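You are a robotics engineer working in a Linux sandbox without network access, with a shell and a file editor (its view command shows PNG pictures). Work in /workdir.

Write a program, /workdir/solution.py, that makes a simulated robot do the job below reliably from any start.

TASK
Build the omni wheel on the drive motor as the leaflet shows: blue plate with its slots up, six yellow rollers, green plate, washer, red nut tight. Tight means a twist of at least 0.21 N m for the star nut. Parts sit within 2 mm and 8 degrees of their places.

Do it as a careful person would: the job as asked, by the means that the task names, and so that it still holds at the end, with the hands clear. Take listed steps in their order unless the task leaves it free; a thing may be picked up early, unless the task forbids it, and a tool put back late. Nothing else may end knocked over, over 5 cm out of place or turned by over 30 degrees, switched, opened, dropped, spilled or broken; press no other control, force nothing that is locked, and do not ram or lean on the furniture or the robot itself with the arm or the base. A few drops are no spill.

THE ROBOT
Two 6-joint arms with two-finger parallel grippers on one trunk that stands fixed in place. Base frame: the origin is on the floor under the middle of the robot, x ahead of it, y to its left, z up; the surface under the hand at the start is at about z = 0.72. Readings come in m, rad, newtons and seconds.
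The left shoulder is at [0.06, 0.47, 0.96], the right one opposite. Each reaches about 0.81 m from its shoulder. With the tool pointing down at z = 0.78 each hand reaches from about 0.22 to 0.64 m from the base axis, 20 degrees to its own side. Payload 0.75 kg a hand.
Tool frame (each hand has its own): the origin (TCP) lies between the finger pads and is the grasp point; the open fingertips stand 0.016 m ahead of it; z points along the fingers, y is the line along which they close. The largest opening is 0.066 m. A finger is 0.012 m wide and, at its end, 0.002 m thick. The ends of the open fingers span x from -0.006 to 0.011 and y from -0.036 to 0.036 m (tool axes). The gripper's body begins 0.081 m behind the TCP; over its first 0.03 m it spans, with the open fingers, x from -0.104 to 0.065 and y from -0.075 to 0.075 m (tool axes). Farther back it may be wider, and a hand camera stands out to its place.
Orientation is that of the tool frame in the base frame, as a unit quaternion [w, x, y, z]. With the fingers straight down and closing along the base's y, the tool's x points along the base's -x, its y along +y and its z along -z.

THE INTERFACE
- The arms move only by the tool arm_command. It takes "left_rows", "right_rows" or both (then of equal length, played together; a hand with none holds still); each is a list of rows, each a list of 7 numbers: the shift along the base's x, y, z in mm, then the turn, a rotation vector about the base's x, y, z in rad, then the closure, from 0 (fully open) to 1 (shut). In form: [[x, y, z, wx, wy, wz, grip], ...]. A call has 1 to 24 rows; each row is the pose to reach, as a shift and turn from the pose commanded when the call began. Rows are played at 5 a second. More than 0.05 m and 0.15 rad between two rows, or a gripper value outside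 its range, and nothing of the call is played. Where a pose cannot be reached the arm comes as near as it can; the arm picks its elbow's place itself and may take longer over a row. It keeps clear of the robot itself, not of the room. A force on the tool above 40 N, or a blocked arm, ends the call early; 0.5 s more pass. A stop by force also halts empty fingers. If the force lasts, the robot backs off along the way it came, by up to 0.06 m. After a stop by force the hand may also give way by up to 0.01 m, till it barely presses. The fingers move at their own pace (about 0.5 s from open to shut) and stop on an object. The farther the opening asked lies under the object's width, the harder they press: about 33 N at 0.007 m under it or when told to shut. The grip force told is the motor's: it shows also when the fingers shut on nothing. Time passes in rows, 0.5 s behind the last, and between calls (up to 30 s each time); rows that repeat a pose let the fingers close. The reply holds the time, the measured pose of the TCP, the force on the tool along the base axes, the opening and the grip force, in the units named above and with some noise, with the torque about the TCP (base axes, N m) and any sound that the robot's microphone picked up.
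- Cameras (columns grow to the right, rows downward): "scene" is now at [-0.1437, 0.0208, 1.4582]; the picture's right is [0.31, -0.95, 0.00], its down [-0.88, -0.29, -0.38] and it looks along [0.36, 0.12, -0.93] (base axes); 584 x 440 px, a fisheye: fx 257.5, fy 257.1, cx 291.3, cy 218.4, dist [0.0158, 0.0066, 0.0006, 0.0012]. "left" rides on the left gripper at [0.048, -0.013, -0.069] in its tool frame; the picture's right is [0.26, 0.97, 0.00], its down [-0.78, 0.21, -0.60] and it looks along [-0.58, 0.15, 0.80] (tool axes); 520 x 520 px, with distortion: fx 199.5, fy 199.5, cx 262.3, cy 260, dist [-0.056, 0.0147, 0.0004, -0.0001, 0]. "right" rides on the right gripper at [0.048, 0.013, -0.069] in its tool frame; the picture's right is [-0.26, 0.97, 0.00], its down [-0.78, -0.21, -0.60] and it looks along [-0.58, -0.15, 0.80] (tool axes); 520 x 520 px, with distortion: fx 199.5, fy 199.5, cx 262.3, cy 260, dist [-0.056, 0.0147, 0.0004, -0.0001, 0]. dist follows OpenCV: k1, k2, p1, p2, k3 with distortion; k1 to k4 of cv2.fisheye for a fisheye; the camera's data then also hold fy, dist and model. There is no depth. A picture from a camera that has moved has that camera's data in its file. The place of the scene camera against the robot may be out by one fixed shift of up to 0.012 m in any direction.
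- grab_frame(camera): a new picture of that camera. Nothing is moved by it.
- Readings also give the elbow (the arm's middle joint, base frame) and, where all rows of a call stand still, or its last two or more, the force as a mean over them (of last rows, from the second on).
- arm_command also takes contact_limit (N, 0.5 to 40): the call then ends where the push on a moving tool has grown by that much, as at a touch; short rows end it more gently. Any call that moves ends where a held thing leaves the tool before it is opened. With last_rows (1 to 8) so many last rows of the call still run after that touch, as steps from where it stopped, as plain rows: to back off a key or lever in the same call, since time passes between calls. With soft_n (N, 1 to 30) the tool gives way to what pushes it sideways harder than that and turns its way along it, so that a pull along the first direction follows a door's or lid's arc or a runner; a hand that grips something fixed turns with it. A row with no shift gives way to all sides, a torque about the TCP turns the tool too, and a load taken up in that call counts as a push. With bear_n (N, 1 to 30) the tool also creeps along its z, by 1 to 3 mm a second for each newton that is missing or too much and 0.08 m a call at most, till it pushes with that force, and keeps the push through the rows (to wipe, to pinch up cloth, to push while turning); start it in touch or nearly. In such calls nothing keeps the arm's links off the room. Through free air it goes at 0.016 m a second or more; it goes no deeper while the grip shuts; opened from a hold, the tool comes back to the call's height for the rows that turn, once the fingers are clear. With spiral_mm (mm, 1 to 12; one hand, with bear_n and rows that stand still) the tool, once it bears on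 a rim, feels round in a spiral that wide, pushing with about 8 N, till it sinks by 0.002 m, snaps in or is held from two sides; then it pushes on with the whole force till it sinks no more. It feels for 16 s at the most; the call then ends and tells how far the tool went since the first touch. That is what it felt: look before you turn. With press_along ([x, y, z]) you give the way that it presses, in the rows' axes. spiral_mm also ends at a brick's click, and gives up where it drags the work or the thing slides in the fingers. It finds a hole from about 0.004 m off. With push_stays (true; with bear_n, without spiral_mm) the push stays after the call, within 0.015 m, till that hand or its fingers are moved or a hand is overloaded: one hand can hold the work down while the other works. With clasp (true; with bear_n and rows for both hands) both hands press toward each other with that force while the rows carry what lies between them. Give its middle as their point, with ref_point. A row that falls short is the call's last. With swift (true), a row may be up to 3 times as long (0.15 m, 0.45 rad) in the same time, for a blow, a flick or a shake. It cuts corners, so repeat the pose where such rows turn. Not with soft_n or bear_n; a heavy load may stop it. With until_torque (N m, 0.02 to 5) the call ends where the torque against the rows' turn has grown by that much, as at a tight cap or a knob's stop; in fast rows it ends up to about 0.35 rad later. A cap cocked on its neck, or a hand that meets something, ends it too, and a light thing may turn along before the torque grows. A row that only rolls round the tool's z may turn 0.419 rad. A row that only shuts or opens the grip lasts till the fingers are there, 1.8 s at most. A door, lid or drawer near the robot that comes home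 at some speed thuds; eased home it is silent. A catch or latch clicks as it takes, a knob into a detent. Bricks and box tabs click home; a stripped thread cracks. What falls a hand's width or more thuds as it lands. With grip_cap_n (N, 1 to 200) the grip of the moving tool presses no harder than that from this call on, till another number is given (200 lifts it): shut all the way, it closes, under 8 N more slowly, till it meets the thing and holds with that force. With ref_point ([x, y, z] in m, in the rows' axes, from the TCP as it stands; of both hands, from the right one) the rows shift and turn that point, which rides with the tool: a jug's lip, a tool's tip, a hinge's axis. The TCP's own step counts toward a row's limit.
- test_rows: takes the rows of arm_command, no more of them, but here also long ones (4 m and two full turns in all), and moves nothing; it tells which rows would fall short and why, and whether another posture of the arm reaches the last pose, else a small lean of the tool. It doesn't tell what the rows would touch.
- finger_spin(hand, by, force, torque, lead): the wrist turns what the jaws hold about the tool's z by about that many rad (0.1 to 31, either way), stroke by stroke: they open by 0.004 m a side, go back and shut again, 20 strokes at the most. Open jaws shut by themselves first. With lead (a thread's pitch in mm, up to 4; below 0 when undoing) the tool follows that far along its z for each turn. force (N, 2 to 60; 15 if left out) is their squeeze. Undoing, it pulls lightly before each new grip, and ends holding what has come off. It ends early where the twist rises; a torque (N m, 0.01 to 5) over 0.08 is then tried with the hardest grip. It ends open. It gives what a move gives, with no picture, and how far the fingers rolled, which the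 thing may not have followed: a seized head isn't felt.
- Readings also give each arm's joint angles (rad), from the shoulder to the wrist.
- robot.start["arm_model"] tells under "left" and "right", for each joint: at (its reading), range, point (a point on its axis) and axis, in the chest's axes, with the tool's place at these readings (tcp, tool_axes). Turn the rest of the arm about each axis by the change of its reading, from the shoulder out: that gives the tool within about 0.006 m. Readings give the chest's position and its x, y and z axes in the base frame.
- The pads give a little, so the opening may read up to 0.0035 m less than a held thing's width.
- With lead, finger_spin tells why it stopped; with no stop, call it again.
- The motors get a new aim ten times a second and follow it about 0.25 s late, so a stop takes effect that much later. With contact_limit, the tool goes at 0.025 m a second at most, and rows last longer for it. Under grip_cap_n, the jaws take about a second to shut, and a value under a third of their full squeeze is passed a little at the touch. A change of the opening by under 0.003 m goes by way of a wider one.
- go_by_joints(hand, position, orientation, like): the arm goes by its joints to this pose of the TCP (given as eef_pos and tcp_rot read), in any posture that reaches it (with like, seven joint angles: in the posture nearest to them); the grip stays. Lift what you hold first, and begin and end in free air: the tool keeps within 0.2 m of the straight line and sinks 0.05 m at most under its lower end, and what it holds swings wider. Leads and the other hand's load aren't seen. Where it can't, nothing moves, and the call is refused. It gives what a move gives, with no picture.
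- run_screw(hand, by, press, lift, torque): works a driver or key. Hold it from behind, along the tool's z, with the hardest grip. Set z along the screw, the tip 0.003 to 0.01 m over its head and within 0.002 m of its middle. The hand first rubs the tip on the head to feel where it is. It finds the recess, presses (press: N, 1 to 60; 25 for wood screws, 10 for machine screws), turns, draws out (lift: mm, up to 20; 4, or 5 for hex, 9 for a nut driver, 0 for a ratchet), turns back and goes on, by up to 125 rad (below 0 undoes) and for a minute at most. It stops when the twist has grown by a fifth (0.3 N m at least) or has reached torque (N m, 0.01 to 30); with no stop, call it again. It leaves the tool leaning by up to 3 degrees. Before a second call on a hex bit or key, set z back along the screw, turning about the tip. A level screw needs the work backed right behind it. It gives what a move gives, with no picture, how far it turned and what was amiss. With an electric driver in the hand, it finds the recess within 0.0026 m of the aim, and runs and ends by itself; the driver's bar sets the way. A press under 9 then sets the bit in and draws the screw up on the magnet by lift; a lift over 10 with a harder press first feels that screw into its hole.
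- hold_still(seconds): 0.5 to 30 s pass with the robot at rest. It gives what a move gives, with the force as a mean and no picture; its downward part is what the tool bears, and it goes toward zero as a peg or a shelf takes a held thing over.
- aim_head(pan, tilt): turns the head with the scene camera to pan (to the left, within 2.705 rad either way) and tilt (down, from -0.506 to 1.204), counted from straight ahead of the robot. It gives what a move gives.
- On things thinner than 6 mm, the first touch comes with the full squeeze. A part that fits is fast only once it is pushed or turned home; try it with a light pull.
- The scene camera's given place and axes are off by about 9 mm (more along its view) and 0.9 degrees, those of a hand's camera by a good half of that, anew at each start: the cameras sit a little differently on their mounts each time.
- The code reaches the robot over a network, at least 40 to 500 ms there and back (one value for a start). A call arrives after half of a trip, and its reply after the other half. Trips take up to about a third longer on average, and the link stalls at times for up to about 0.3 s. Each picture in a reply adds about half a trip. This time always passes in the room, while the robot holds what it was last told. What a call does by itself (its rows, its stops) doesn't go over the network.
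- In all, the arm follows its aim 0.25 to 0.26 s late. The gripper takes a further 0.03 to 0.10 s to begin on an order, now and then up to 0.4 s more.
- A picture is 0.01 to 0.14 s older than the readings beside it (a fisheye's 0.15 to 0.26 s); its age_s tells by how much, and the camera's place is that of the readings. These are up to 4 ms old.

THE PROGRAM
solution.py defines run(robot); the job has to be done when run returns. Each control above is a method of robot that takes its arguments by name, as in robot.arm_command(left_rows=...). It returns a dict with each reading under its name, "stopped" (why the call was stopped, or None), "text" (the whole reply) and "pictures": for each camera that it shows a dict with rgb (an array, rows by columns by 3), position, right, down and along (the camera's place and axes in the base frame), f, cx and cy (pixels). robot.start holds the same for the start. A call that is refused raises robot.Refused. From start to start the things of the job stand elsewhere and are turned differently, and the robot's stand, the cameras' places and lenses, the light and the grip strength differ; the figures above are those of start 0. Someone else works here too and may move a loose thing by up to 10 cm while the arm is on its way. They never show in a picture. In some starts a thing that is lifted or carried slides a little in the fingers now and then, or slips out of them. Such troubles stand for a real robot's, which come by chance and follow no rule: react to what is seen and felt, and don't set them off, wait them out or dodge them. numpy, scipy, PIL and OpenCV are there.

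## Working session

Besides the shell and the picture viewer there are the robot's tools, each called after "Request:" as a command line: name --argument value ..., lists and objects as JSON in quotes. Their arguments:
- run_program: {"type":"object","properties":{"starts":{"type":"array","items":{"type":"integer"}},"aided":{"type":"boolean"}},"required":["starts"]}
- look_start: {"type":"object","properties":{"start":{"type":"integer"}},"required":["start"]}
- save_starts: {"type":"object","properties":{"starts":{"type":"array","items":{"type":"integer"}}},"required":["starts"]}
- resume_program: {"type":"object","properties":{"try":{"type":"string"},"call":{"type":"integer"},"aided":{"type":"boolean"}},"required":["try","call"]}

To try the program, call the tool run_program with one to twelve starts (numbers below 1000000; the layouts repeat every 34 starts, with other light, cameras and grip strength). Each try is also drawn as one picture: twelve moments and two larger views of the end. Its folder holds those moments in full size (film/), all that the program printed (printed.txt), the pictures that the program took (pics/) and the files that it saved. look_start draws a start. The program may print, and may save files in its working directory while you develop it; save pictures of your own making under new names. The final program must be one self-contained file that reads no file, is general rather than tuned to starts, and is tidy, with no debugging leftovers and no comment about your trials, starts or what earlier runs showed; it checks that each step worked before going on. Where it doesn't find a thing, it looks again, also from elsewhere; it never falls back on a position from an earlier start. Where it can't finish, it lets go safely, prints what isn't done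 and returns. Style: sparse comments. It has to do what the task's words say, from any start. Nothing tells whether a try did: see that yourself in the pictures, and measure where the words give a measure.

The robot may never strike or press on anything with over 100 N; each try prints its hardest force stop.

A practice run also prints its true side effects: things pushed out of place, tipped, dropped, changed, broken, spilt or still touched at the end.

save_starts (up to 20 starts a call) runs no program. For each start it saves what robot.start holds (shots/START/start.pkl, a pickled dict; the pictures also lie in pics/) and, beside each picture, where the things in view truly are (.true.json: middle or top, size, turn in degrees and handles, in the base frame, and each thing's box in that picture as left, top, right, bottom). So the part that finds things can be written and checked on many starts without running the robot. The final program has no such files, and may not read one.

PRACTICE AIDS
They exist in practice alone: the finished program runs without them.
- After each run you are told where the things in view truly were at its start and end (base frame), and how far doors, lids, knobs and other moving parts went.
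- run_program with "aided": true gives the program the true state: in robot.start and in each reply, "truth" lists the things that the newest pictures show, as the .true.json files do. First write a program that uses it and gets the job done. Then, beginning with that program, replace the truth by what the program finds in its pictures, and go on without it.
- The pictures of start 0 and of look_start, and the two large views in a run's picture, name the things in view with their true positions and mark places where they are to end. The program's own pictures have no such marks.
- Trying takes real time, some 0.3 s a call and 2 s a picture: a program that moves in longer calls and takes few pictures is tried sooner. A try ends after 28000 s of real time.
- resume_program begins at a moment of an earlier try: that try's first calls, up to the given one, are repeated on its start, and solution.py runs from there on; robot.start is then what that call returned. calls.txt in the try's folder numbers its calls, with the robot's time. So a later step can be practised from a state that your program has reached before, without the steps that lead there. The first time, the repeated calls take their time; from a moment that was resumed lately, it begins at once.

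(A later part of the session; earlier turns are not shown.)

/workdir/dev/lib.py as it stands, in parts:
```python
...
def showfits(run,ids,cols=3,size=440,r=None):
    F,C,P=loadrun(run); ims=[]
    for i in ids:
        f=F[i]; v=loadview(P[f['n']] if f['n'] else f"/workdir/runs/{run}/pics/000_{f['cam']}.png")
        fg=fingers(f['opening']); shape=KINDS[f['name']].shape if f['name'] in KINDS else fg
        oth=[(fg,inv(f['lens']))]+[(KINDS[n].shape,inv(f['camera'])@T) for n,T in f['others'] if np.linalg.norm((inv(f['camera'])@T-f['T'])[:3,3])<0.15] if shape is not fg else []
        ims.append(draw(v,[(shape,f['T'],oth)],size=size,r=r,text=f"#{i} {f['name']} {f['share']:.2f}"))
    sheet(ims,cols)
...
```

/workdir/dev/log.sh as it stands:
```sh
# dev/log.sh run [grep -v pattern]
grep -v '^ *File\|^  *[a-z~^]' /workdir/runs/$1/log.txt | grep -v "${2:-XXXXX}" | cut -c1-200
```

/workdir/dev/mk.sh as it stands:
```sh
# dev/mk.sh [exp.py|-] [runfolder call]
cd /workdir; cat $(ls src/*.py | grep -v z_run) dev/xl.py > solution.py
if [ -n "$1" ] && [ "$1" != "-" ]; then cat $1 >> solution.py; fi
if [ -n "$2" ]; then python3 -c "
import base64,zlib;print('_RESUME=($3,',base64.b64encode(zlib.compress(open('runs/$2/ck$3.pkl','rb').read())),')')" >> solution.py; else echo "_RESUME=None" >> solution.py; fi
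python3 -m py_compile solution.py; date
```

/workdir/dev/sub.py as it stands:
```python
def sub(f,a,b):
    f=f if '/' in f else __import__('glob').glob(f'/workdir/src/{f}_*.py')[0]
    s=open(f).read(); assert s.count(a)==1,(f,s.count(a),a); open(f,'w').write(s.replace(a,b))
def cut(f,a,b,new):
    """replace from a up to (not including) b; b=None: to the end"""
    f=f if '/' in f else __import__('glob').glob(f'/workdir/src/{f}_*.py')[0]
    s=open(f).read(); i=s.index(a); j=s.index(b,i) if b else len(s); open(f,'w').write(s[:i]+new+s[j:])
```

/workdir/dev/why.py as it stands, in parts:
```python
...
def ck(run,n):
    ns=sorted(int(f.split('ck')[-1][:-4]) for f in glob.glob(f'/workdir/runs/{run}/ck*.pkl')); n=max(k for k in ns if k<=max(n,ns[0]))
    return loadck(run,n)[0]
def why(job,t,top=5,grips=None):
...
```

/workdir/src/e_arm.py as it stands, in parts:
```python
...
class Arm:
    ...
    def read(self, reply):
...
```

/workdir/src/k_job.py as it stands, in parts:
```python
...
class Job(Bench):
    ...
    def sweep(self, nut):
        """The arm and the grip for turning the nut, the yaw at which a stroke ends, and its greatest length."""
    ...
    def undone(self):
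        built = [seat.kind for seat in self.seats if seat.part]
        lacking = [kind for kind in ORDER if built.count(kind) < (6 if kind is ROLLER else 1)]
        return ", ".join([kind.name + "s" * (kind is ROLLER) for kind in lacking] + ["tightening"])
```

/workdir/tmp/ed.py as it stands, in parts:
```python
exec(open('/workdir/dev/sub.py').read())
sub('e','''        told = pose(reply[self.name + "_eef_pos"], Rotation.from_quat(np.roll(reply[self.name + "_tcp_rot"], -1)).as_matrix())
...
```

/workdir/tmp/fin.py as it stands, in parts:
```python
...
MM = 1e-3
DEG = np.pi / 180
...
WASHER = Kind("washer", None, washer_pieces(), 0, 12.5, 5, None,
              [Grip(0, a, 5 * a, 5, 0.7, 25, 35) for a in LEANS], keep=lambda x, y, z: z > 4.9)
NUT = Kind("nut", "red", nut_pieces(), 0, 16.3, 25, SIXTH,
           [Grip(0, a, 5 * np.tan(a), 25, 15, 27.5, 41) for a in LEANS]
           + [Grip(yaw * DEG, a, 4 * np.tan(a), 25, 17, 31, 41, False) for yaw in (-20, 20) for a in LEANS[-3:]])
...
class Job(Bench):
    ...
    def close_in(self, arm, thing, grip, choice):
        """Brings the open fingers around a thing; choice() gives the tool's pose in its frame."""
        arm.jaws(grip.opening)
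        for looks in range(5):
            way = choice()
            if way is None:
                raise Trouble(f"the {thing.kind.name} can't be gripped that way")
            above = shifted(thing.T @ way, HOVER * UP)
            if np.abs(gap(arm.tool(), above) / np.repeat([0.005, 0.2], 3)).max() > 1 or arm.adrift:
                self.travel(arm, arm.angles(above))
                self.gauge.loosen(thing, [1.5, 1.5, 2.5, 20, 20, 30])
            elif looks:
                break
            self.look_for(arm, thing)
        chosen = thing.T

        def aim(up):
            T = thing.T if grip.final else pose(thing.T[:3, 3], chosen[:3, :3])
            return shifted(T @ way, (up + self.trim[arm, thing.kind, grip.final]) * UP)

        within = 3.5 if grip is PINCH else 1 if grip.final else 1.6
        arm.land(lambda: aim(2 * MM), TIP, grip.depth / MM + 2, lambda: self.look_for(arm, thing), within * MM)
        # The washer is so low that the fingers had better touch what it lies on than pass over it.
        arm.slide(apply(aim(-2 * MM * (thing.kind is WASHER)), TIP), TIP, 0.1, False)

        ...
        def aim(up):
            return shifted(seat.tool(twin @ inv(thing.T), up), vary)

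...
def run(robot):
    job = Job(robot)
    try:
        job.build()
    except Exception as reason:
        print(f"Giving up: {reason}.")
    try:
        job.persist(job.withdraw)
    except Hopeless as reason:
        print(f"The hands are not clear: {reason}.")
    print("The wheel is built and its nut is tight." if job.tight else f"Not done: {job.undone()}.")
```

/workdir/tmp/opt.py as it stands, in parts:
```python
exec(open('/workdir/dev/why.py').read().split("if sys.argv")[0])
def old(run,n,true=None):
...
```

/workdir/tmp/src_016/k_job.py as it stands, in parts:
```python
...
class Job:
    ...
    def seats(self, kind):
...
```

```bash
cd /workdir; sh dev/log.sh 028_start98 "checkpoint\|gate\|follow" | cut -c1-160 | head -120
```

```text
 503  1100 choose [[3.6]]
 503  1100 plan left washer@[302.3, -10.8, 724.5] yaw 15.1 tilt 1.5 2 0
 507      fit#0 washer pic 507 share 0.00 n 0 odd 0 blur 4.8 d [0.0, 0.0, 0.0, -0.0, -0.0, 0.0]
 507      fit#1 washer pic 507 share 0.00 n 0 odd 0 blur 8.4 d [0.0, 0.0, 0.0, -0.0, 0.0, -0.0]
 507  1114 trouble the washer is no longer where it was
 511      fit#2 roller pic 511 share 0.23 n 5 odd 2 blur 4.1 d [2.5, -3.0, -2.7, -0.2, 3.1, -2.6]
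 511      fit#3 washer pic 511 share 0.40 n 7 odd 2 blur 3.1 d [0.2, -6.7, -4.1, 0.2, 0.1, -0.1]
 511      fit#4 washer pic 511 share 0.23 n 10 odd 0 blur 3.4 d [0.1, -1.7, 0.4, 0.1, 0.5, -0.5]
 511      fit#5 washer pic 511 share 0.37 n 6 odd 2 blur 3.0 d [-0.8, -5.7, -5.3, 0.1, 0.1, -0.1]
 511      fit#6 washer pic 511 share 0.34 n 5 odd 2 blur 2.9 d [-1.1, -5.9, -5.1, -0.0, 0.1, 0.0]
 513      fit#7 washer pic 513 share 0.76 n 34 odd 2 blur 3.2 d [18.1, 10.7, -15.5, -0.0, -1.5, -1.3]
 513      fit#8 washer pic 513 share 0.44 n 17 odd 2 blur 3.1 d [-1.2, 4.4, -2.6, 1.1, -0.7, 1.8]
 513      fit#9 washer pic 513 share 0.55 n 23 odd 1 blur 3.3 d [8.7, 6.9, -6.1, 0.0, 0.4, 0.3]
 513      fit#10 washer pic 513 share 0.43 n 16 odd 1 blur 3.0 d [1.1, 5.7, -4.6, 0.7, -0.9, 1.3]
 515      fit#11 roller pic 515 share 1.00 n 30 odd 3 blur 3.8 d [-3.8, -11.5, 12.7, -5.0, 4.1, -4.4]
 515  1129 spotted roller@[282.1, 112.8, 728.4] yaw -24.2 tilt 0.8 | err [1.1, 1.8, -2.6] yaw 2.8 tilt 154
 515      fit#12 washer pic 515 share 0.00 n 0 odd 0 blur 3.1 d [0.0, 0.0, 0.0, 0.0, 0.0, 0.0]
 515      fit#13 washer pic 515 share 0.45 n 5 odd 0 blur 3.2 d [1.1, -2.7, 2.6, -0.0, 0.1, -0.2]
 515      fit#14 washer pic 515 share 0.32 n 6 odd 0 blur 3.3 d [0.0, -0.8, -2.2, -0.0, -0.2, 0.2]
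 515      fit#15 washer pic 515 share 0.61 n 10 odd 0 blur 2.5 d [0.7, 0.2, -2.5, 0.4, -0.0, -0.0]
 517      fit#16 roller pic 517 share 0.70 n 18 odd 2 blur 0.9 d [-1.1, 0.4, 1.6, 0.3, -0.7, 0.1]
 517      fit#17 roller pic 517 share 1.00 n 25 odd 5 blur 3.2 d [-8.7, -5.1, 9.7, 4.7, 8.7, -6.5]
 517      fit#18 washer pic 517 share 0.43 n 9 odd 0 blur 3.1 d [2.2, -0.0, 3.9, 0.0, -0.7, 0.9]
 517      fit#19 washer pic 517 share 0.38 n 9 odd 0 blur 3.2 d [0.8, 0.4, 2.7, 0.1, -0.5, 0.6]
 517      fit#20 washer pic 517 share 0.29 n 7 odd 0 blur 3.0 d [-0.4, -1.4, -2.2, 0.2, -0.0, -0.0]
 517      fit#21 washer pic 517 share 0.31 n 8 odd 0 blur 3.1 d [0.5, -0.8, 1.9, 0.1, 0.0, 0.1]
 519      fit#22 washer pic 519 share 0.20 n 10 odd 1 blur 4.1 d [2.1, -1.6, -1.1, -0.2, 0.8, -0.3]
 519      fit#23 washer pic 519 share 0.30 n 13 odd 1 blur 4.0 d [2.6, -7.9, 6.4, 0.2, -1.0, 0.7]
 521      fit#24 washer pic 521 share 0.41 n 14 odd 4 blur 3.4 d [5.3, 0.2, -4.2, -0.1, 0.1, -0.3]
 521      fit#25 washer pic 521 share 0.00 n 0 odd 1 blur 3.3 d [6.3, -5.5, 8.4, 0.3, -0.2, -0.2]
 521      fit#26 washer pic 521 share 0.47 n 8 odd 0 blur 3.3 d [1.9, -0.7, 5.6, 0.4, -0.1, -0.5]
 521      fit#27 washer pic 521 share 0.36 n 5 odd 1 blur 3.0 d [1.0, -5.0, 2.5, 0.5, 0.1, 0.1]
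 523      fit#28 washer pic 523 share 0.71 n 29 odd 2 blur 3.4 d [-10.4, -4.4, 7.6, 2.1, 0.2, 1.0]
 523      fit#29 washer pic 523 share 0.70 n 39 odd 2 blur 4.2 d [9.5, 14.1, -13.9, 0.1, 0.9, -1.9]
 523      fit#30 washer pic 523 share 0.36 n 16 odd 6 blur 3.8 d [10.2, -3.1, -2.4, 0.5, 3.6, -1.4]
 523      fit#31 washer pic 523 share 0.33 n 15 odd 1 blur 4.1 d [-0.6, 4.3, -2.8, 0.1, -0.2, -0.0]
 526      fit#32 washer pic 526 share 0.95 n 22 odd 0 blur 3.1 d [0.2, 1.4, -5.6, 0.1, -0.3, -0.0]
 526  1156 spotted washer@[404.5, -116.4, 740.8] yaw -0.0 tilt 0.0 | err [1.5, 2.6, -0.2] yaw -0.0 tilt 0
 526  1156 choose [[6.6]]
 526  1156 plan left washer@[404.5, -116.4, 740.8] yaw -0.0 tilt 0.0 | err [1.5, 2.6, -0.2] yaw -0.0 tilt 0 6 0
 531      fit#33 washer pic 531 share 0.61 n 32 odd 1 blur 7.3 d [2.0, 1.1, -1.7, -1.0, 0.5, 0.4]
 531      fit#34 washer pic 531 share 0.66 n 34 odd 0 blur 10.5 d [2.5, -0.0, 0.8, -2.3, -0.8, 1.6]
 531  1170 seen washer@[404.7, -114.6, 740.8] yaw 0.5 tilt 0.4 | err [1.7, 4.4, -0.2] yaw 0.0 tilt 0
 533  1176   slide [-2.7, 0.4, -8.2] extra [1.4, -1.7, 2.0] err [3.0, 0.2, 1.3] | q-pred [3.2, -0.9, -1.2, 4.7, -3.5, -0.9] pred [-3, 14, 0, 0, -7, -6]
 534      fit#35 washer pic 534 share 0.41 n 21 odd 1 blur 1.3 d [0.2, -0.6, 0.6, -0.4, -0.1, 0.2]
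 534      fit#36 washer pic 534 share 0.42 n 22 odd 0 blur 9.2 d [0.2, -0.6, 0.6, -0.5, -1.4, 0.2]
 534  1176 trouble the washer is no longer where it was
 540      fit#37 washer pic 540 share 0.98 n 29 odd 0 blur 3.5 d [-0.7, 1.7, -3.8, 0.5, 0.5, -0.5]
 540  1191 spotted washer@[404.5, -115.1, 740.9] yaw 0.7 tilt 0.0 | err [1.5, 3.9, -0.1] yaw 0.0 tilt 0
 540  1191 choose [[8.2]]
 540  1191 plan left washer@[404.5, -115.1, 740.9] yaw 0.7 tilt 0.0 | err [1.5, 3.9, -0.1] yaw 0.0 tilt 0 7 0
 544      fit#38 washer pic 544 share 0.62 n 33 odd 1 blur 5.3 d [0.5, -0.3, -0.5, -0.8, 0.5, 0.8]
 544      fit#39 washer pic 544 share 0.61 n 33 odd 0 blur 9.3 d [0.6, -0.6, 0.1, -1.3, 1.0, 1.3]
 544  1204 seen washer@[404.3, -114.5, 740.6] yaw 1.1 tilt 0.5 | err [1.3, 4.5, -0.4] yaw 0.0 tilt 0
 546      fit#40 washer pic 546 share 0.56 n 30 odd 1 blur 4.4 d [0.8, 1.3, -1.1, 0.1, 0.5, 0.6]
 546      fit#41 washer pic 546 share 0.57 n 30 odd 0 blur 8.7 d [0.8, 1.4, -1.3, 0.2, 1.3, 0.6]
 546  1207 seen washer@[404.7, -113.7, 741.0] yaw 1.4 tilt 0.5 | err [1.7, 5.3, 0.0] yaw -0.0 tilt 0
 548  1212   slide [-3.0, -2.9, -5.5] extra [0.1, 0.1, -0.0] err [0.1, 1.1, -1.4] | q-pred [1.8, 1.0, 1.6, -5.0, 1.9, 1.7] pred [-7, 14, -9, 2, -7, -1]
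 549      fit#42 washer pic 549 share 0.79 n 37 odd 4 blur 1.3 d [0.3, -1.0, 1.3, 1.2, -0.1, -0.6]
 549      fit#43 washer pic 549 share 0.80 n 38 odd 0 blur 9.2 d [0.3, -0.9, 0.8, 1.6, 0.0, -1.0]
 549  1212 seen washer@[405.3, -114.5, 740.5] yaw 1.2 tilt 0.6 | err [2.3, 4.5, -0.5] yaw -0.0 tilt 0
 550  1214   slide [0.7, -2.0, -3.6] extra [-0.2, 0.1, -0.4] err [-0.4, -0.2, -0.1] | q-pred [-0.5, 0.1, 0.2, -0.8, -0.3, 4.5] pred [-1, 15, -17, 3, 0, -4]
 551  1216   slide [0.5, -0.1, -2.4] extra [-1.1, 0.5, -1.3] err [-0.9, 0.2, -1.3] | q-pred [-0.0, 2.3, -1.0, -4.2, 3.0, 0.3] pred [0, 5, 0, 0, -8, 0]
 552  1217   slide [0.9, -0.2, 1.3] extra [4.6, 2.2, 2.3] err [-1.2, -0.4, -0.4] | q-pred [-0.8, 0.4, 0.2, -6.5, 2.1, 8.5] pred [2, 0, -5, 0, 5, 3]
 553  1219   slide [1.2, 0.4, 0.4] extra [-0.2, 0.1, -0.4] err [-0.2, -0.4, -0.1] | q-pred [-0.5, 1.0, -1.3, -0.1, -0.3, -0.2] pred [2, 0, -1, 0, 1, 0]
 553  1219 landed [0.2, 0.4, 0.1, 0.3, 0.7, -0.1]
 554  1220   slide [0.2, 0.4, -3.9] extra [0.0, -0.3, -2.2] err [0.0, 0.1, 0.1] | q-pred [1.0, 0.3, -0.5, -6.4, 1.8, 2.3] pred [0, 8, -3, -3, -3, 8]
 555  1222 closed 0.0241 27.0
 557      fit#44 washer pic 557 share 0.98 n 42 odd 2 blur 2.6 d [-0.4, -0.0, 1.2, 1.0, -0.0, -0.9]
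 557  1224 held [-1.8, 0.2, -1.0, 1.1, 1.3, -1.1] washer@[404.2, -113.3, 770.1] yaw 1.0 tilt 2.3 | err [3.2, 4.7, -0.9] yaw -0.0 tilt 1
 559      fit#45 washer pic 559 share 0.68 n 30 odd 1 blur 0.8 d [-0.2, -0.0, 0.3, -0.8, -0.0, 0.3]
 559      fit#46 washer pic 559 share 0.64 n 29 odd 0 blur 9.7 d [0.3, 0.3, -2.8, -0.4, -0.2, -0.2]
 559  1230 held [-1.8, -0.1, -0.9, 0.8, 0.7, -0.9] washer@[454.0, 169.3, 878.0] yaw 90.6 tilt 0.9 | err [1.0, 3.3, -2.0] yaw 0.0 tilt 2
 559      fit#47 motor pic 559 share 0.65 n 21 odd 4 blur 2.2 d [-0.5, -3.2, -2.4, 0.4, -0.2, 0.0]
 561  1236   slide [0.8, -0.4, -5.6] extra [-0.1, -0.0, -0.1] err [-0.3, 0.9, -1.0] | q-pred [0.8, 0.8, 1.8, -0.4, -0.0, -1.8] pred [1, 13, 0, 9, -8, -13]
 562      fit#48 washer pic 562 share 0.64 n 28 odd 0 blur 0.8 d [-0.1, -0.1, 0.5, -0.3, -0.1, 0.1]
 562      fit#49 washer pic 562 share 0.69 n 31 odd 0 blur 9.7 d [0.4, -0.1, -0.2, -1.2, -1.1, -1.5]
 562  1236 held [-1.8, -0.1, -0.7, 0.8, 0.4, -0.8] washer@[453.0, 170.7, 855.0] yaw 90.6 tilt 0.2 | err [2.0, 4.7, -0.0] yaw -0.0 tilt 1
 562      fit#50 motor pic 562 share 0.80 n 48 odd 1 blur 0.9 d [-0.4, -0.3, 0.4, -0.1, -0.2, -0.1]
 563  1238   slide [-0.1, -0.6, -3.9] extra [0.6, 0.2, 0.1] err [0.4, 0.3, -0.2] | q-pred [0.0, 0.6, -0.3, -0.3, 0.2, -3.0] pred [0, 9, 0, 6, -5, -8]
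 564  1240   slide [-0.5, -0.1, -3.0] extra [-2.8, -3.0, -0.1] err [0.1, 0.4, -0.3] | q-pred [0.1, 1.0, 0.2, 1.6, 1.0, -1.3] pred [-2, 7, 0, 3, 0, -12]
 564  1240 landed [-0.1, -0.4, 0.3, -0.2, -0.0, -0.5]
 565  1241   slide [-0.1, -0.4, -7.9] extra [0.5, -0.9, 0.1] err [-0.4, -0.1, -0.6] | q-pred [-0.9, 0.4, 1.8, 1.6, -1.3, 0.5] pred [-1, 18, 0, 11, -8, -18]
 566  1243   slide [0.4, 0.1, -8.4] extra [-0.1, -1.1, 0.0] err [-0.3, -0.9, 0.1] | q-pred [-0.7, 0.3, -0.8, -0.2, -0.8, 1.3] pred [0, 19, 0, 12, -9, -21]
 566  1243 down 1.1733223920075142
 570      fit#51 washer pic 570 share 0.85 n 34 odd 1 blur 2.8 d [0.8, 1.0, -0.1, -0.0, 0.2, -0.3]
 570  1249 sits [-0.3, -0.6, 0.8, -0.2, -0.0, 0.4] washer@[452.4, 169.9, 828.6] yaw 91.1 tilt 0.2 | err [1.4, 4.9, 0.6] yaw -0.0 tilt 0
```

```bash
cd /workdir; cat > tmp/s.py <<'E'
exec(open('/workdir/dev/lib.py').read())
showfits('028_start98',[33,35,38,40,42,7],cols=3,size=420,r=55)
E
python3 tmp/s.py; grep "fit#.*washer" runs/027_start98/log.txt | awk '$1>=397 && $1<=412'
```

```text
 397      fit#200 washer pic 397 share 0.98 n 23 odd 0 blur 3.1 d [0.3, 1.1, -5.3, 0.1, -0.1, 0.5]
 401      fit#201 washer pic 401 share 0.67 n 35 odd 2 blur 5.9 d [0.8, 3.3, -1.5, -1.0, 0.1, 1.0]
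 401      fit#202 washer pic 401 share 0.66 n 34 odd 0 blur 9.5 d [1.1, 2.7, -0.1, -1.8, -0.7, 2.1]
 403      fit#203 washer pic 403 share 0.66 n 33 odd 0 blur 4.1 d [-0.1, 0.3, -0.6, -0.7, 0.8, 0.5]
 403      fit#204 washer pic 403 share 0.67 n 33 odd 0 blur 8.7 d [0.2, -0.3, 0.9, -1.5, 1.9, 1.2]
 405      fit#205 washer pic 405 share 0.66 n 33 odd 0 blur 3.8 d [0.7, 0.5, -0.7, -0.0, 0.0, 0.2]
 405      fit#206 washer pic 405 share 0.64 n 32 odd 0 blur 8.3 d [0.9, -0.4, 1.1, -0.9, -1.5, 1.3]
 408      fit#207 washer pic 408 share 0.49 n 25 odd 1 blur 1.2 d [0.2, -0.4, -0.3, -0.4, 0.1, 0.2]
 408      fit#208 washer pic 408 share 0.43 n 21 odd 0 blur 8.9 d [0.6, -0.7, 1.8, -0.8, -1.2, -0.2]
```

View /workdir/tmp/a.png

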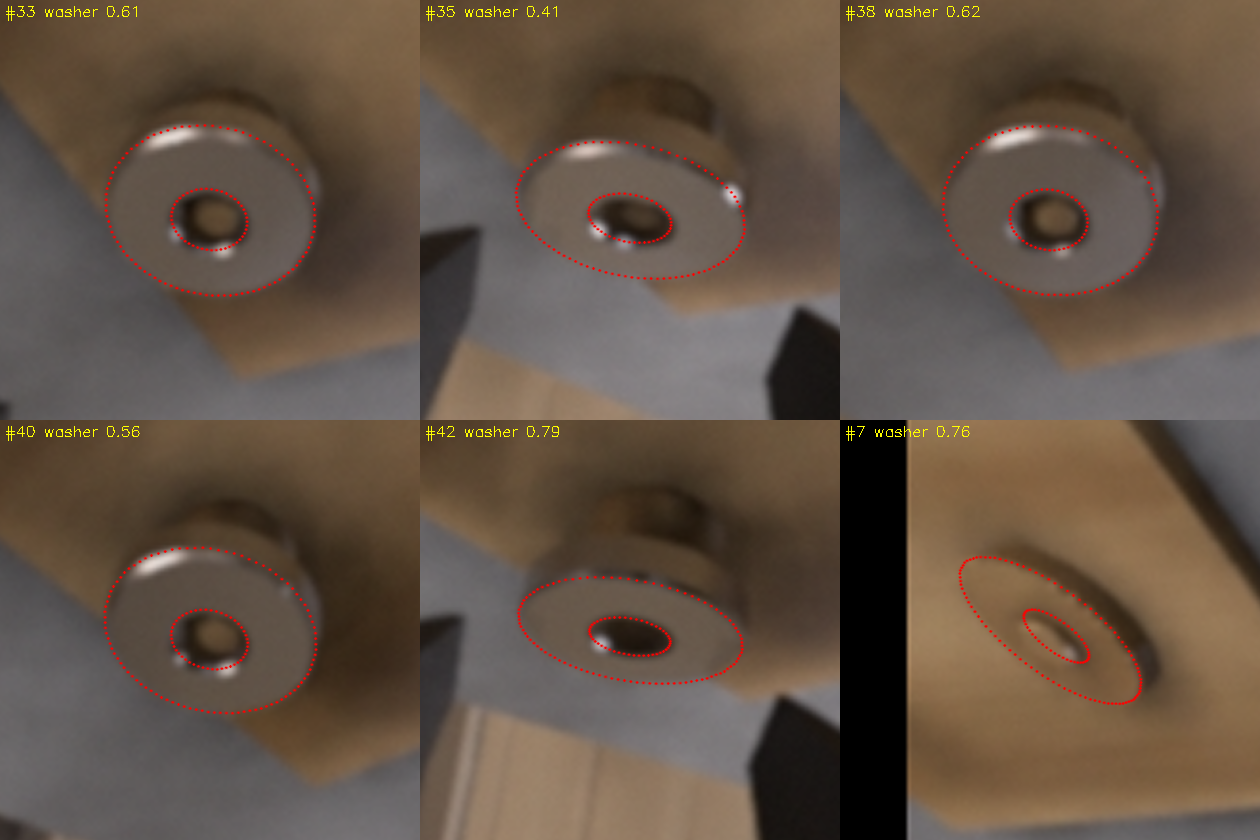

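```bash
cd /workdir; python3 - <<'E'
exec(open('/workdir/dev/sub.py').read())
sub('k',"aim(-2 * MM * (thing.kind is WASHER))","aim(-2.5 * MM * (thing.kind is WASHER))")
sub('z',"    except Hopeless as reason:\n","    except Exception as reason:\n")
E
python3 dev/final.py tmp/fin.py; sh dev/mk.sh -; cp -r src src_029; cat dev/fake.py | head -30
```

```text
once: ['run']
undefined: set()
long: [] lines 2396
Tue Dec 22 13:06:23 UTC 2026
# kinematic stand-in for the robot, to catch plain errors before a try
import pickle,json,sys,numpy as np,importlib.util,os
from scipy.spatial.transform import Rotation as Ro
spec=importlib.util.spec_from_file_location('sol','/workdir/solution.py'); S=importlib.util.module_from_spec(spec); spec.loader.exec_module(S)
class R:
    class Refused(Exception): pass
    def __init__(s,n):
        s.start=pickle.load(open(f'/workdir/shots/{n}/start.pkl','rb')); s.tr=json.load(open(f'/workdir/shots/{n}/pics/000_scene.true.json')); s.start['truth']=s.tr; s.r=dict(s.start); s.t=0;s.n=0
        s.ch={h:S.Chain(s.start['arm_model'][h],np.array(s.start['chest position'])) for h in('left','right')}
        s.T={h:s.ch[h].fk(np.array(s.r[h+'_joint angles'])[[0,1,3,4,5,6]]*s.ch[h].signs) for h in s.ch}
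    def put(s,h,T):
        s.T[h]=T; s.r[h+'_joint angles']=np.insert(s.ch[h].ik(T)*s.ch[h].signs,2,0).tolist(); s.r['clock']=s.t; s.r['stopped']=None; return dict(s.r)
    def go_by_joints(s,hand,position,orientation): return s.put(hand,S.pose(position,Ro.from_quat(np.roll(orientation,-1)).as_matrix()))
    def arm_command(s,**k):
        for h in s.ch:
            if h+'_rows' in k:
                r=np.array(k[h+'_rows']); d=np.diff(np.vstack([np.zeros(7),r]),axis=0); assert len(r)<=24 and np.linalg.norm(d[:,:3],axis=1).max()<50 and np.linalg.norm(d[:,3:6],axis=1).max()<0.15,d
                s.t+=0.2*len(r)+0.6; out=s.put(h,S.nudged(s.T[h],r[-1,:6]*[1e-3,1e-3,1e-3,1,1,1]))
        return out
    def aim_head(s,**k): return dict(s.r)
    def grab_frame(s,camera): s.n+=1; return dict(pictures=s.start['pictures'],truth=s.tr)
os.chdir('/workdir/tmp')
for n in sys.argv[1:]:
    S._LOG.clear(); S._SHOTS.clear(); r=R(n); S.run(r); print('\n'.join(S._LOG)); print('sim',r.t,'pics',r.n)
```

```bash
cd /workdir; cat > tmp/w.py <<'E'
exec(open('/workdir/dev/why.py').read())
for r,n in (('027_start69',600),('027_start75',520),('027_start87',600)):
    job=ck(r,n); a,g,e,room=job.sweep(job.seats[-1].part); print(a.name,NUT.grips.index(g),e/DEG,room/DEG, job.undone())
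E
python3 tmp/w.py; grep -h strokes runs/027_start{69,75,87}/log.txt
```

```text
right 6 12.298935894893242 72.0 tightening
right 4 -11.911263777749939 132.0 tightening
right 5 2.025785293983225 72.0 tightening
 432   906 strokes 4.953214942691183 left 4 -81.76091121034158 72.0
 428   691 strokes 1.6631809506978166 right 3 -11.888637901889533 132.0
 427   756 strokes 4.836347724058584 right 4 1.9761915208372405 72.0
```

Request:
run_program --starts '[111,113,115,116,123,125,135,126,132,104,122,134]' --aided true

```text
start 111: the program ran to its end; ended at 192 s after 108 calls; force stops 3, the hardest at 57 N; side effects: ow ribs tipped; ow ribs on the floor; ow roller1 on the floor; ow roller3 on the floor; ow ribs was pushed out of place; omni leaflet is still touched; picture: runs/029_start111/film.png
truly, at the start (base frame, m): slotted plate middle [0.433, 0.01, 0.742], turned -76.0 degrees; wheel roller middle [0.277, 0.455, 0.73], turned 71.0 degrees; wheel roller middle [0.349, -0.031, 0.73], turned 81.0 degrees; wheel roller middle [0.397, 0.507, 0.73], turned -25.0 degrees; wheel roller middle [0.29, 0.174, 0.73], turned 99.0 degrees; wheel roller middle [0.362, 0.166, 0.73], turned -169.0 degrees; wheel roller middle [0.544, 0.16, 0.73], turned 56.0 degrees; cover plate middle [0.554, -0.115, 0.728], turned 85.0 degrees; thick washer middle [0.439, -0.074, 0.741], turned -86.0 degrees; star nut middle [0.325, 0.1, 0.732], turned 18.0 degrees; plate holder middle [0.435, -0.02, 0.731], turned -86.0 degrees; roller holder middle [0.355, 0.35, 0.726], turned -90.0 degrees
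truly, at the end (base frame, m): slotted plate middle [0.45, 0.165, 0.805], turned -30.0 degrees; wheel roller middle [0.349, -0.031, 0.73], turned 81.0 degrees; wheel roller middle [0.29, 0.174, 0.73], turned 99.0 degrees; cover plate middle [0.554, -0.115, 0.728], turned 85.0 degrees; thick washer middle [0.438, -0.073, 0.741], turned -86.0 degrees; star nut middle [0.325, 0.1, 0.732], turned 18.0 degrees; wheel leaflet middle [0.265, 0.543, 0.853], turned -91.0 degrees
<run_path>.Hopeless: a hand keeps running into something
real 414 sim 191 calls 108 troubles 3

start 113: the program ran to its end; ended at 1009 s after 577 calls; force stops 0; side effects: none; picture: runs/029_start113/film.png
truly, at the start (base frame, m): slotted plate middle [0.372, -0.16, 0.742], turned -81.0 degrees; wheel roller middle [0.538, -0.1, 0.73], turned 24.0 degrees; wheel roller middle [0.371, -0.085, 0.731], turned 120.0 degrees; wheel roller middle [0.4, 0.093, 0.73], turned 33.0 degrees; wheel roller middle [0.34, 0.352, 0.73], turned -81.0 degrees; wheel roller middle [0.313, 0.018, 0.731], turned 3.0 degrees; cover plate middle [0.542, -0.242, 0.728], turned 171.0 degrees; thick washer middle [0.37, -0.245, 0.741], turned -91.0 degrees; star nut middle [0.299, -0.043, 0.732], turned -118.0 degrees; plate holder middle [0.371, -0.19, 0.731], turned -91.0 degrees; roller holder middle [0.315, 0.17, 0.726], turned -89.0 degrees; wheel leaflet middle [0.539, 0.253, 0.853], turned -92.0 degrees
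truly, at the end (base frame, m): slotted plate middle [0.45, -0.035, 0.805], turned -150.0 degrees; wheel roller middle [0.45, -0.001, 0.807], turned 180.0 degrees; wheel roller middle [0.421, -0.052, 0.807], turned 120.0 degrees; wheel roller middle [0.479, -0.052, 0.807], turned -121.0 degrees; wheel roller middle [0.421, -0.018, 0.807], turned 60.0 degrees; wheel roller middle [0.45, -0.069, 0.807], turned 0.0 degrees; cover plate middle [0.45, -0.035, 0.818], turned -151.0 degrees; thick washer middle [0.45, -0.035, 0.828], turned 73.0 degrees; star nut middle [0.45, -0.035, 0.843], turned 134.0 degrees; wheel leaflet middle [0.539, 0.253, 0.853], turned -92.0 degrees; plate holder middle [0.371, -0.19, 0.731], turned -91.0 degrees; roller holder middle [0.315, 0.17, 0.726], turned -89.0 degrees
tight True
real 1893 sim 1009 calls 577 troubles 1

start 115: the program ran to its end; ended at 1003 s after 508 calls; force stops 0; side effects: none; picture: runs/029_start115/film.png
truly, at the start (base frame, m): slotted plate middle [0.415, -0.254, 0.742], turned -77.0 degrees; wheel roller middle [0.402, 0.214, 0.73], turned 147.0 degrees; wheel roller middle [0.438, 0.162, 0.73], turned -179.0 degrees; wheel roller middle [0.51, -0.213, 0.731], turned 5.0 degrees; wheel roller middle [0.4, -0.098, 0.73], turned 108.0 degrees; wheel roller middle [0.619, -0.159, 0.73], turned -177.0 degrees; wheel roller middle [0.318, -0.26, 0.73], turned 133.0 degrees; cover plate middle [0.533, -0.33, 0.728], turned -2.0 degrees; thick washer middle [0.419, -0.339, 0.741], turned -87.0 degrees; star nut middle [0.386, -0.415, 0.732], turned -101.0 degrees; roller holder middle [0.405, 0.05, 0.726], turned -90.0 degrees; plate holder middle [0.417, -0.284, 0.731], turned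 -87.0 degrees; wheel leaflet middle [0.591, 0.155, 0.853], turned -90.0 degrees
truly, at the end (base frame, m): slotted plate middle [0.5, -0.135, 0.805], turned -152.0 degrees; wheel roller middle [0.501, -0.101, 0.807], turned 178.0 degrees; wheel roller middle [0.471, -0.117, 0.807], turned 57.0 degrees; wheel roller middle [0.47, -0.152, 0.807], turned -62.0 degrees; cover plate middle [0.5, -0.135, 0.818], turned 29.0 degrees; thick washer middle [0.5, -0.136, 0.828], turned 136.0 degrees; star nut middle [0.5, -0.135, 0.843], turned 32.0 degrees; plate holder middle [0.416, -0.284, 0.731], turned -87.0 degrees; folded orange t-shirt middle [0.25, 0.763, 0.772], turned -90.0 degrees; folded orange t-shirt middle [0.25, 0.758, 0.751], turned -89.0 degrees; folded orange t-shirt middle [0.25, 0.763, 0.73], turned -91.0 degrees
tight True
real 1847 sim 1003 calls 508 troubles 1

start 116: the program ran to its end; ended at 950 s after 511 calls; force stops 0; side effects: none; picture: runs/029_start116/film.png
truly, at the start (base frame, m): slotted plate middle [0.375, -0.17, 0.742], turned -77.0 degrees; wheel roller middle [0.415, -0.001, 0.741], turned 7.0 degrees; wheel roller middle [0.33, 0.032, 0.73], turned 110.0 degrees; wheel roller middle [0.287, -0.04, 0.73], turned 113.0 degrees; wheel roller middle [0.29, 0.206, 0.73], turned 12.0 degrees; wheel roller middle [0.282, -0.193, 0.73], turned 145.0 degrees; cover plate middle [0.392, -0.358, 0.728], turned 135.0 degrees; thick washer middle [0.38, -0.255, 0.741], turned -87.0 degrees; star nut middle [0.507, -0.276, 0.732], turned -74.0 degrees; roller holder middle [0.355, 0.15, 0.726], turned -90.0 degrees; wheel leaflet middle [0.529, 0.244, 0.853], turned -90.0 degrees; plate holder middle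 [0.377, -0.2, 0.731], turned -87.0 degrees
truly, at the end (base frame, m): slotted plate middle [0.45, -0.035, 0.805], turned -150.0 degrees; wheel roller middle [0.48, -0.019, 0.807], turned -60.0 degrees; wheel roller middle [0.45, -0.001, 0.807], turned 0.0 degrees; wheel roller middle [0.338, 0.021, 0.735], turned 132.0 degrees; wheel roller middle [0.451, -0.069, 0.807], turned 0.0 degrees; wheel roller middle [0.42, -0.019, 0.807], turned -120.0 degrees; wheel roller middle [0.421, -0.053, 0.807], turned 120.0 degrees; cover plate middle [0.392, -0.358, 0.728], turned 135.0 degrees; star nut middle [0.507, -0.276, 0.732], turned -74.0 degrees; roller holder middle [0.355, 0.15, 0.726], turned -90.0 degrees; plate holder middle [0.376, -0.201, 0.731], turned -86.0 degrees; wheel leaflet middle [0.529, 0.244, 0.853], turned -90.0 degrees
<run_path>._Stop: cap
real 1667 sim 950 calls 511 troubles 15

start 123: the program ran to its end; ended at 1260 s after 735 calls; force stops 0; side effects: none; picture: runs/029_start123/film.png
truly, at the start (base frame, m): slotted plate middle [0.439, -0.232, 0.742], turned -45.0 degrees; wheel roller middle [0.495, -0.01, 0.738], turned -161.0 degrees; wheel roller middle [0.291, -0.136, 0.73], turned 101.0 degrees; wheel roller middle [0.354, 0.313, 0.73], turned -89.0 degrees; wheel roller middle [0.395, 0.119, 0.739], turned -126.0 degrees; wheel roller middle [0.278, 0.107, 0.73], turned 147.0 degrees; wheel roller middle [0.297, 0.324, 0.73], turned -144.0 degrees; cover plate middle [0.357, 0.004, 0.728], turned 163.0 degrees; thick washer middle [0.488, -0.301, 0.741], turned -55.0 degrees; star nut middle [0.573, 0.0, 0.732], turned 80.0 degrees; roller holder middle [0.355, 0.15, 0.726], turned -90.0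 degrees; plate holder middle [0.456, -0.256, 0.731], turned -55.0 degrees; wheel leaflet middle [0.542, 0.253, 0.853], turned -92.0 degrees
truly, at the end (base frame, m): slotted plate middle [0.45, -0.035, 0.805], turned -92.0 degrees; wheel roller middle [0.48, -0.019, 0.807], turned 118.0 degrees; wheel roller middle [0.422, -0.017, 0.807], turned 57.0 degrees; wheel roller middle [0.479, -0.053, 0.807], turned 57.0 degrees; wheel roller middle [0.449, -0.068, 0.807], turned -2.0 degrees; wheel roller middle [0.452, -0.001, 0.807], turned -3.0 degrees; cover plate middle [0.45, -0.035, 0.818], turned 148.0 degrees; thick washer middle [0.45, -0.035, 0.828], turned -72.0 degrees; star nut middle [0.45, -0.035, 0.843], turned -94.0 degrees; plate holder middle [0.456, -0.256, 0.731], turned -55.0 degrees; wheel leaflet middle [0.542, 0.253, 0.853], turned -92.0 degrees; roller holder middle [0.355, 0.151, 0.726], turned -90.0 degrees
tight True
real 2392 sim 1260 calls 735 troubles 11

start 125: the program ran to its end; ended at 944 s after 593 calls; force stops 0; side effects: none; picture: runs/029_start125/film.png
truly, at the start (base frame, m): slotted plate middle [0.355, -0.111, 0.742], turned -65.0 degrees; wheel roller middle [0.571, 0.052, 0.73], turned 85.0 degrees; wheel roller middle [0.331, -0.013, 0.73], turned 72.0 degrees; wheel roller middle [0.252, 0.184, 0.73], turned 51.0 degrees; wheel roller middle [0.285, 0.128, 0.73], turned 104.0 degrees; wheel roller middle [0.566, 0.092, 0.73], turned 104.0 degrees; wheel roller middle [0.294, 0.041, 0.73], turned 90.0 degrees; cover plate middle [0.503, -0.076, 0.728], turned -139.0 degrees; thick washer middle [0.377, -0.193, 0.741], turned -75.0 degrees; star nut middle [0.352, 0.083, 0.732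], turned -4.0 degrees; roller holder middle [0.355, 0.25, 0.726], turned -90.0 degrees; plate holder middle [0.363, -0.14, 0.731], turned -75.0 degrees; wheel leaflet middle [0.531, 0.362, 0.853], turned -87.0 degrees
truly, at the end (base frame, m): slotted plate middle [0.45, 0.065, 0.805], turned 28.0 degrees; wheel roller middle [0.449, 0.031, 0.807], turned -2.0 degrees; wheel roller middle [0.42, 0.049, 0.807], turned -61.0 degrees; wheel roller middle [0.421, 0.083, 0.807], turned 58.0 degrees; wheel roller middle [0.451, 0.099, 0.807], turned -2.0 degrees; wheel roller middle [0.479, 0.047, 0.807], turned 58.0 degrees; cover plate middle [0.45, 0.065, 0.818], turned -152.0 degrees; thick washer middle [0.449, 0.065, 0.828], turned -147.0 degrees; star nut middle [0.45, 0.065, 0.843], turned -70.0 degrees; wheel leaflet middle [0.531, 0.362, 0.853], turned -87.0 degrees; roller holder middle [0.355, 0.25, 0.726], turned -90.0 degrees; plate holder middle [0.363, -0.14, 0.731], turned -75.0 degrees
tight True
real 1797 sim 944 calls 593 troubles 3

start 135: the program ran to its end; ended at 1260 s after 671 calls; force stops 0; side effects: none; picture: runs/029_start135/film.png
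truly, at the start (base frame, m): slotted plate middle [0.416, -0.311, 0.742], turned -82.0 degrees; wheel roller middle [0.384, 0.199, 0.73], turned 115.0 degrees; wheel roller middle [0.303, 0.078, 0.739], turned 29.0 degrees; wheel roller middle [0.492, -0.143, 0.738], turned -11.0 degrees; wheel roller middle [0.54, -0.092, 0.73], turned 56.0 degrees; wheel roller middle [0.608, -0.15, 0.73], turned -143.0 degrees; wheel roller middle [0.416, 0.024, 0.73], turned -70.0 degrees; cover plate middle [0.339, -0.158, 0.728], turned -139.0 degrees; thick washer middle [0.412, -0.396, 0.741], turned -92.0 degrees; star nut middle [0.32, -0.32, 0.732], turned 69.0 degrees; roller holder middle [0.343, 0.048, 0.726], turned -92.0 degrees; wheel leaflet middle [0.541, 0.155, 0.853], turned -90.0 degrees; plate holder middle [0.414, -0.341, 0.731], turned -92.0 degrees
truly, at the end (base frame, m): slotted plate middle [0.45, -0.135, 0.805], turned 88.0 degrees; wheel roller middle [0.421, -0.117, 0.807], turned 57.0 degrees; wheel roller middle [0.42, -0.151, 0.807], turned 118.0 degrees; wheel roller middle [0.478, -0.154, 0.807], turned -122.0 degrees; wheel roller middle [0.48, -0.12, 0.807], turned -63.0 degrees; wheel roller middle [0.452, -0.102, 0.807], turned -3.0 degrees; wheel roller middle [0.448, -0.169, 0.807], turned -2.0 degrees; cover plate middle [0.45, -0.135, 0.818], turned -33.0 degrees; thick washer middle [0.451, -0.135, 0.828], turned 116.0 degrees; star nut middle [0.45, -0.135, 0.843], turned -148.0 degrees; plate holder middle [0.414, -0.341, 0.731], turned -92.0 degrees; folded orange t-shirt middle [0.2, 0.763, 0.772], turned -90.0 degrees; folded orange t-shirt middle [0.2, 0.758, 0.751], turned -89.0 degrees; folded orange t-shirt middle [0.2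, 0.763, 0.73], turned -91.0 degrees
tight True
real 2270 sim 1259 calls 671 troubles 2

start 126: the program ran to its end; ended at 847 s after 512 calls; force stops 0; side effects: none; picture: runs/029_start126/film.png
truly, at the start (base frame, m): slotted plate middle [0.444, -0.048, 0.742], turned -92.0 degrees; wheel roller middle [0.361, 0.416, 0.73], turned -40.0 degrees; wheel roller middle [0.378, 0.062, 0.73], turned -121.0 degrees; wheel roller middle [0.336, -0.038, 0.73], turned -166.0 degrees; wheel roller middle [0.41, 0.135, 0.73], turned 143.0 degrees; wheel roller middle [0.444, 0.37, 0.73], turned 168.0 degrees; wheel roller middle [0.34, -0.178, 0.73], turned 103.0 degrees; cover plate middle [0.597, -0.118, 0.728], turned 179.0 degrees; thick washer middle [0.427, -0.132, 0.741], turned -102.0 degrees; star nut middle [0.605, -0.226, 0.732], turned 49.0 degrees; plate holder middle [0.438, -0.078, 0.731], turned -102.0 degrees; roller holder middle [0.405, 0.25, 0.726], turned -90.0 degrees; wheel leaflet middle [0.585, 0.343, 0.853], turned -90.0 degrees
truly, at the end (base frame, m): slotted plate middle [0.5, 0.065, 0.805], turned -31.0 degrees; wheel roller middle [0.501, 0.099, 0.807], turned 0.0 degrees; wheel roller middle [0.5, 0.031, 0.807], turned 179.0 degrees; wheel roller middle [0.471, 0.082, 0.807], turned -121.0 degrees; wheel roller middle [0.529, 0.047, 0.807], turned -121.0 degrees; wheel roller middle [0.47, 0.049, 0.807], turned -61.0 degrees; cover plate middle [0.5, 0.065, 0.818], turned -151.0 degrees; thick washer middle [0.5, 0.065, 0.828], turned -44.0 degrees; star nut middle [0.5, 0.065, 0.843], turned 74.0 degrees; roller holder middle [0.405, 0.25, 0.726], turned -90.0 degrees; wheel leaflet middle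 [0.585, 0.343, 0.853], turned -90.0 degrees
tight True
real 1743 sim 847 calls 512 troubles 2

start 132: the program ran to its end; ended at 1040 s after 585 calls; force stops 0; side effects: none; picture: runs/029_start132/film.png
truly, at the start (base frame, m): slotted plate middle [0.42, -0.031, 0.742], turned -97.0 degrees; wheel roller middle [0.347, 0.51, 0.73], turned -61.0 degrees; wheel roller middle [0.333, 0.192, 0.73], turned -40.0 degrees; wheel roller middle [0.293, 0.04, 0.73], turned -171.0 degrees; wheel roller middle [0.553, 0.135, 0.73], turned 37.0 degrees; wheel roller middle [0.296, 0.137, 0.73], turned 155.0 degrees; wheel roller middle [0.474, 0.06, 0.73], turned -23.0 degrees; cover plate middle [0.593, -0.003, 0.728], turned 51.0 degrees; thick washer middle [0.396, -0.113, 0.741], turned -107.0 degrees; star nut middle [0.58, -0.128, 0.732], turned -144.0 degrees; roller holder middle [0.355, 0.35, 0.726], turned -90.0 degrees; plate holder middle [0.412, -0.06, 0.731], turned -107.0 degrees; wheel leaflet middle [0.535, 0.454, 0.853], turned -90.0 degrees
truly, at the end (base frame, m): slotted plate middle [0.45, 0.165, 0.805], turned -32.0 degrees; wheel roller middle [0.451, 0.199, 0.807], turned -2.0 degrees; wheel roller middle [0.449, 0.131, 0.807], turned -1.0 degrees; wheel roller middle [0.479, 0.147, 0.807], turned 58.0 degrees; wheel roller middle [0.421, 0.183, 0.807], turned 59.0 degrees; wheel roller middle [0.42, 0.148, 0.807], turned 118.0 degrees; cover plate middle [0.45, 0.165, 0.818], turned 148.0 degrees; thick washer middle [0.45, 0.165, 0.828], turned -28.0 degrees; star nut middle [0.45, 0.165, 0.843], turned 2.0 degrees; roller holder middle [0.355, 0.35, 0.726], turned -90.0 degrees; wheel leaflet middle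 [0.535, 0.454, 0.853], turned -90.0 degrees
tight True
real 2002 sim 1040 calls 585 troubles 0

start 104: the program ran to its end; ended at 993 s after 566 calls; force stops 0; side effects: none; picture: runs/029_start104/film.png
truly, at the start (base frame, m): slotted plate middle [0.347, -0.093, 0.742], turned -73.0 degrees; wheel roller middle [0.364, 0.006, 0.73], turned -43.0 degrees; wheel roller middle [0.3, 0.033, 0.73], turned 82.0 degrees; wheel roller middle [0.547, -0.019, 0.73], turned 22.0 degrees; wheel roller middle [0.295, 0.124, 0.73], turned -109.0 degrees; wheel roller middle [0.359, 0.087, 0.73], turned 155.0 degrees; wheel roller middle [0.557, -0.065, 0.73], turned 2.0 degrees; cover plate middle [0.478, -0.158, 0.728], turned -73.0 degrees; thick washer middle [0.357, -0.177, 0.741], turned -83.0 degrees; star nut middle [0.608, -0.035, 0.732], turned -98.0 degrees; plate holder middle [0.35, -0.123, 0.731], turned -83.0 degrees; roller holder middle [0.355, 0.25, 0.726], turned -90.0 degrees; wheel leaflet middle [0.541, 0.355, 0.853], turned -90.0 degrees
truly, at the end (base frame, m): slotted plate middle [0.45, 0.065, 0.805], turned -151.0 degrees; wheel roller middle [0.449, 0.031, 0.807], turned 179.0 degrees; wheel roller middle [0.451, 0.099, 0.807], turned -2.0 degrees; wheel roller middle [0.479, 0.047, 0.807], turned -122.0 degrees; wheel roller middle [0.421, 0.083, 0.807], turned -120.0 degrees; wheel roller middle [0.42, 0.049, 0.807], turned -62.0 degrees; cover plate middle [0.45, 0.065, 0.818], turned -91.0 degrees; thick washer middle [0.45, 0.065, 0.828], turned 7.0 degrees; star nut middle [0.45, 0.065, 0.843], turned -118.0 degrees; wheel leaflet middle [0.541, 0.355, 0.853], turned -90.0 degrees; roller holder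 middle [0.355, 0.25, 0.726], turned -90.0 degrees
tight True
real 1899 sim 993 calls 566 troubles 2

start 122: the program ran to its end; ended at 1113 s after 693 calls; force stops 0; side effects: none; picture: runs/029_start122/film.png
truly, at the start (base frame, m): slotted plate middle [0.418, -0.165, 0.742], turned -73.0 degrees; wheel roller middle [0.426, 0.122, 0.73], turned 32.0 degrees; wheel roller middle [0.426, 0.241, 0.74], turned -126.0 degrees; wheel roller middle [0.416, 0.053, 0.73], turned -13.0 degrees; wheel roller middle [0.313, 0.146, 0.731], turned 120.0 degrees; wheel roller middle [0.464, -0.102, 0.73], turned 174.0 degrees; wheel roller middle [0.338, 0.085, 0.73], turned -61.0 degrees; cover plate middle [0.56, -0.184, 0.728], turned 122.0 degrees; thick washer middle [0.428, -0.25, 0.741], turned -83.0 degrees; star nut middle [0.364, -0.038, 0.732], turned 66.0 degrees; plate holder middle [0.422, -0.195, 0.731], turned -83.0 degrees; roller holder middle [0.404, 0.239, 0.726], turned -85.0 degrees; wheel leaflet middle [0.578, 0.308, 0.853], turned -93.0 degrees
truly, at the end (base frame, m): slotted plate middle [0.5, 0.015, 0.805], turned 27.0 degrees; wheel roller middle [0.529, -0.003, 0.807], turned -122.0 degrees; wheel roller middle [0.502, 0.049, 0.807], turned -3.0 degrees; wheel roller middle [0.472, 0.034, 0.807], turned -123.0 degrees; wheel roller middle [0.499, -0.019, 0.807], turned -1.0 degrees; wheel roller middle [0.47, 0.0, 0.807], turned -62.0 degrees; wheel roller middle [0.53, 0.03, 0.807], turned -62.0 degrees; cover plate middle [0.5, 0.015, 0.818], turned 147.0 degrees; thick washer middle [0.5, 0.015, 0.828], turned -158.0 degrees; star nut middle [0.5, 0.015, 0.843], turned 72.0 degrees; roller holder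 middle [0.405, 0.239, 0.726], turned -85.0 degrees; wheel leaflet middle [0.578, 0.308, 0.853], turned -93.0 degrees; plate holder middle [0.419, -0.198, 0.731], turned -82.0 degrees
tight True
real 2059 sim 1113 calls 693 troubles 0

start 134: the program ran to its end; ended at 947 s after 563 calls; force stops 0; side effects: none; picture: runs/029_start134/film.png
truly, at the start (base frame, m): slotted plate middle [0.465, -0.226, 0.742], turned -67.0 degrees; wheel roller middle [0.333, -0.079, 0.73], turned -102.0 degrees; wheel roller middle [0.35, -0.132, 0.73], turned -38.0 degrees; wheel roller middle [0.337, 0.251, 0.731], turned -164.0 degrees; wheel roller middle [0.295, 0.23, 0.73], turned -57.0 degrees; wheel roller middle [0.357, 0.281, 0.73], turned -67.0 degrees; wheel roller middle [0.283, 0.028, 0.73], turned 79.0 degrees; cover plate middle [0.489, -0.416, 0.728], turned -140.0 degrees; thick washer middle [0.484, -0.308, 0.741], turned -77.0 degrees; star nut middle [0.591, -0.371, 0.732], turned -157.0 degrees; roller holder middle [0.373, 0.107, 0.726], turned -94.0 degrees; wheel leaflet middle [0.54, 0.204, 0.853], turned -92.0 degrees; plate holder middle [0.472, -0.255, 0.731], turned -77.0 degrees
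truly, at the end (base frame, m): slotted plate middle [0.45, -0.085, 0.805], turned -151.0 degrees; wheel roller middle [0.421, -0.102, 0.807], turned -60.0 degrees; wheel roller middle [0.45, -0.119, 0.807], turned 0.0 degrees; wheel roller middle [0.45, -0.05, 0.807], turned -1.0 degrees; wheel roller middle [0.421, -0.067, 0.807], turned 59.0 degrees; wheel roller middle [0.479, -0.102, 0.807], turned -120.0 degrees; wheel roller middle [0.48, -0.068, 0.807], turned 119.0 degrees; cover plate middle [0.45, -0.085, 0.818], turned 90.0 degrees; thick washer middle [0.45, -0.085, 0.828], turned 86.0 degrees; star nut middle [0.45, -0.085, 0.843], turned -149.0 degrees; plate holder middle [0.473, -0.255, 0.731], turned -77.0 degrees; folded orange t-shirt middle [0.2, 0.813, 0.772], turned -90.0 degrees; folded orange t-shirt middle [0.2, 0.808, 0.751], turned -89.0 degrees; wheel leaflet middle [0.54, 0.204, 0.853], turned -92.0 degrees; folded orange t-shirt middle [0.2, 0.813, 0.73], turned -91.0 degrees
tight True
real 1773 sim 947 calls 563 troubles 1
```

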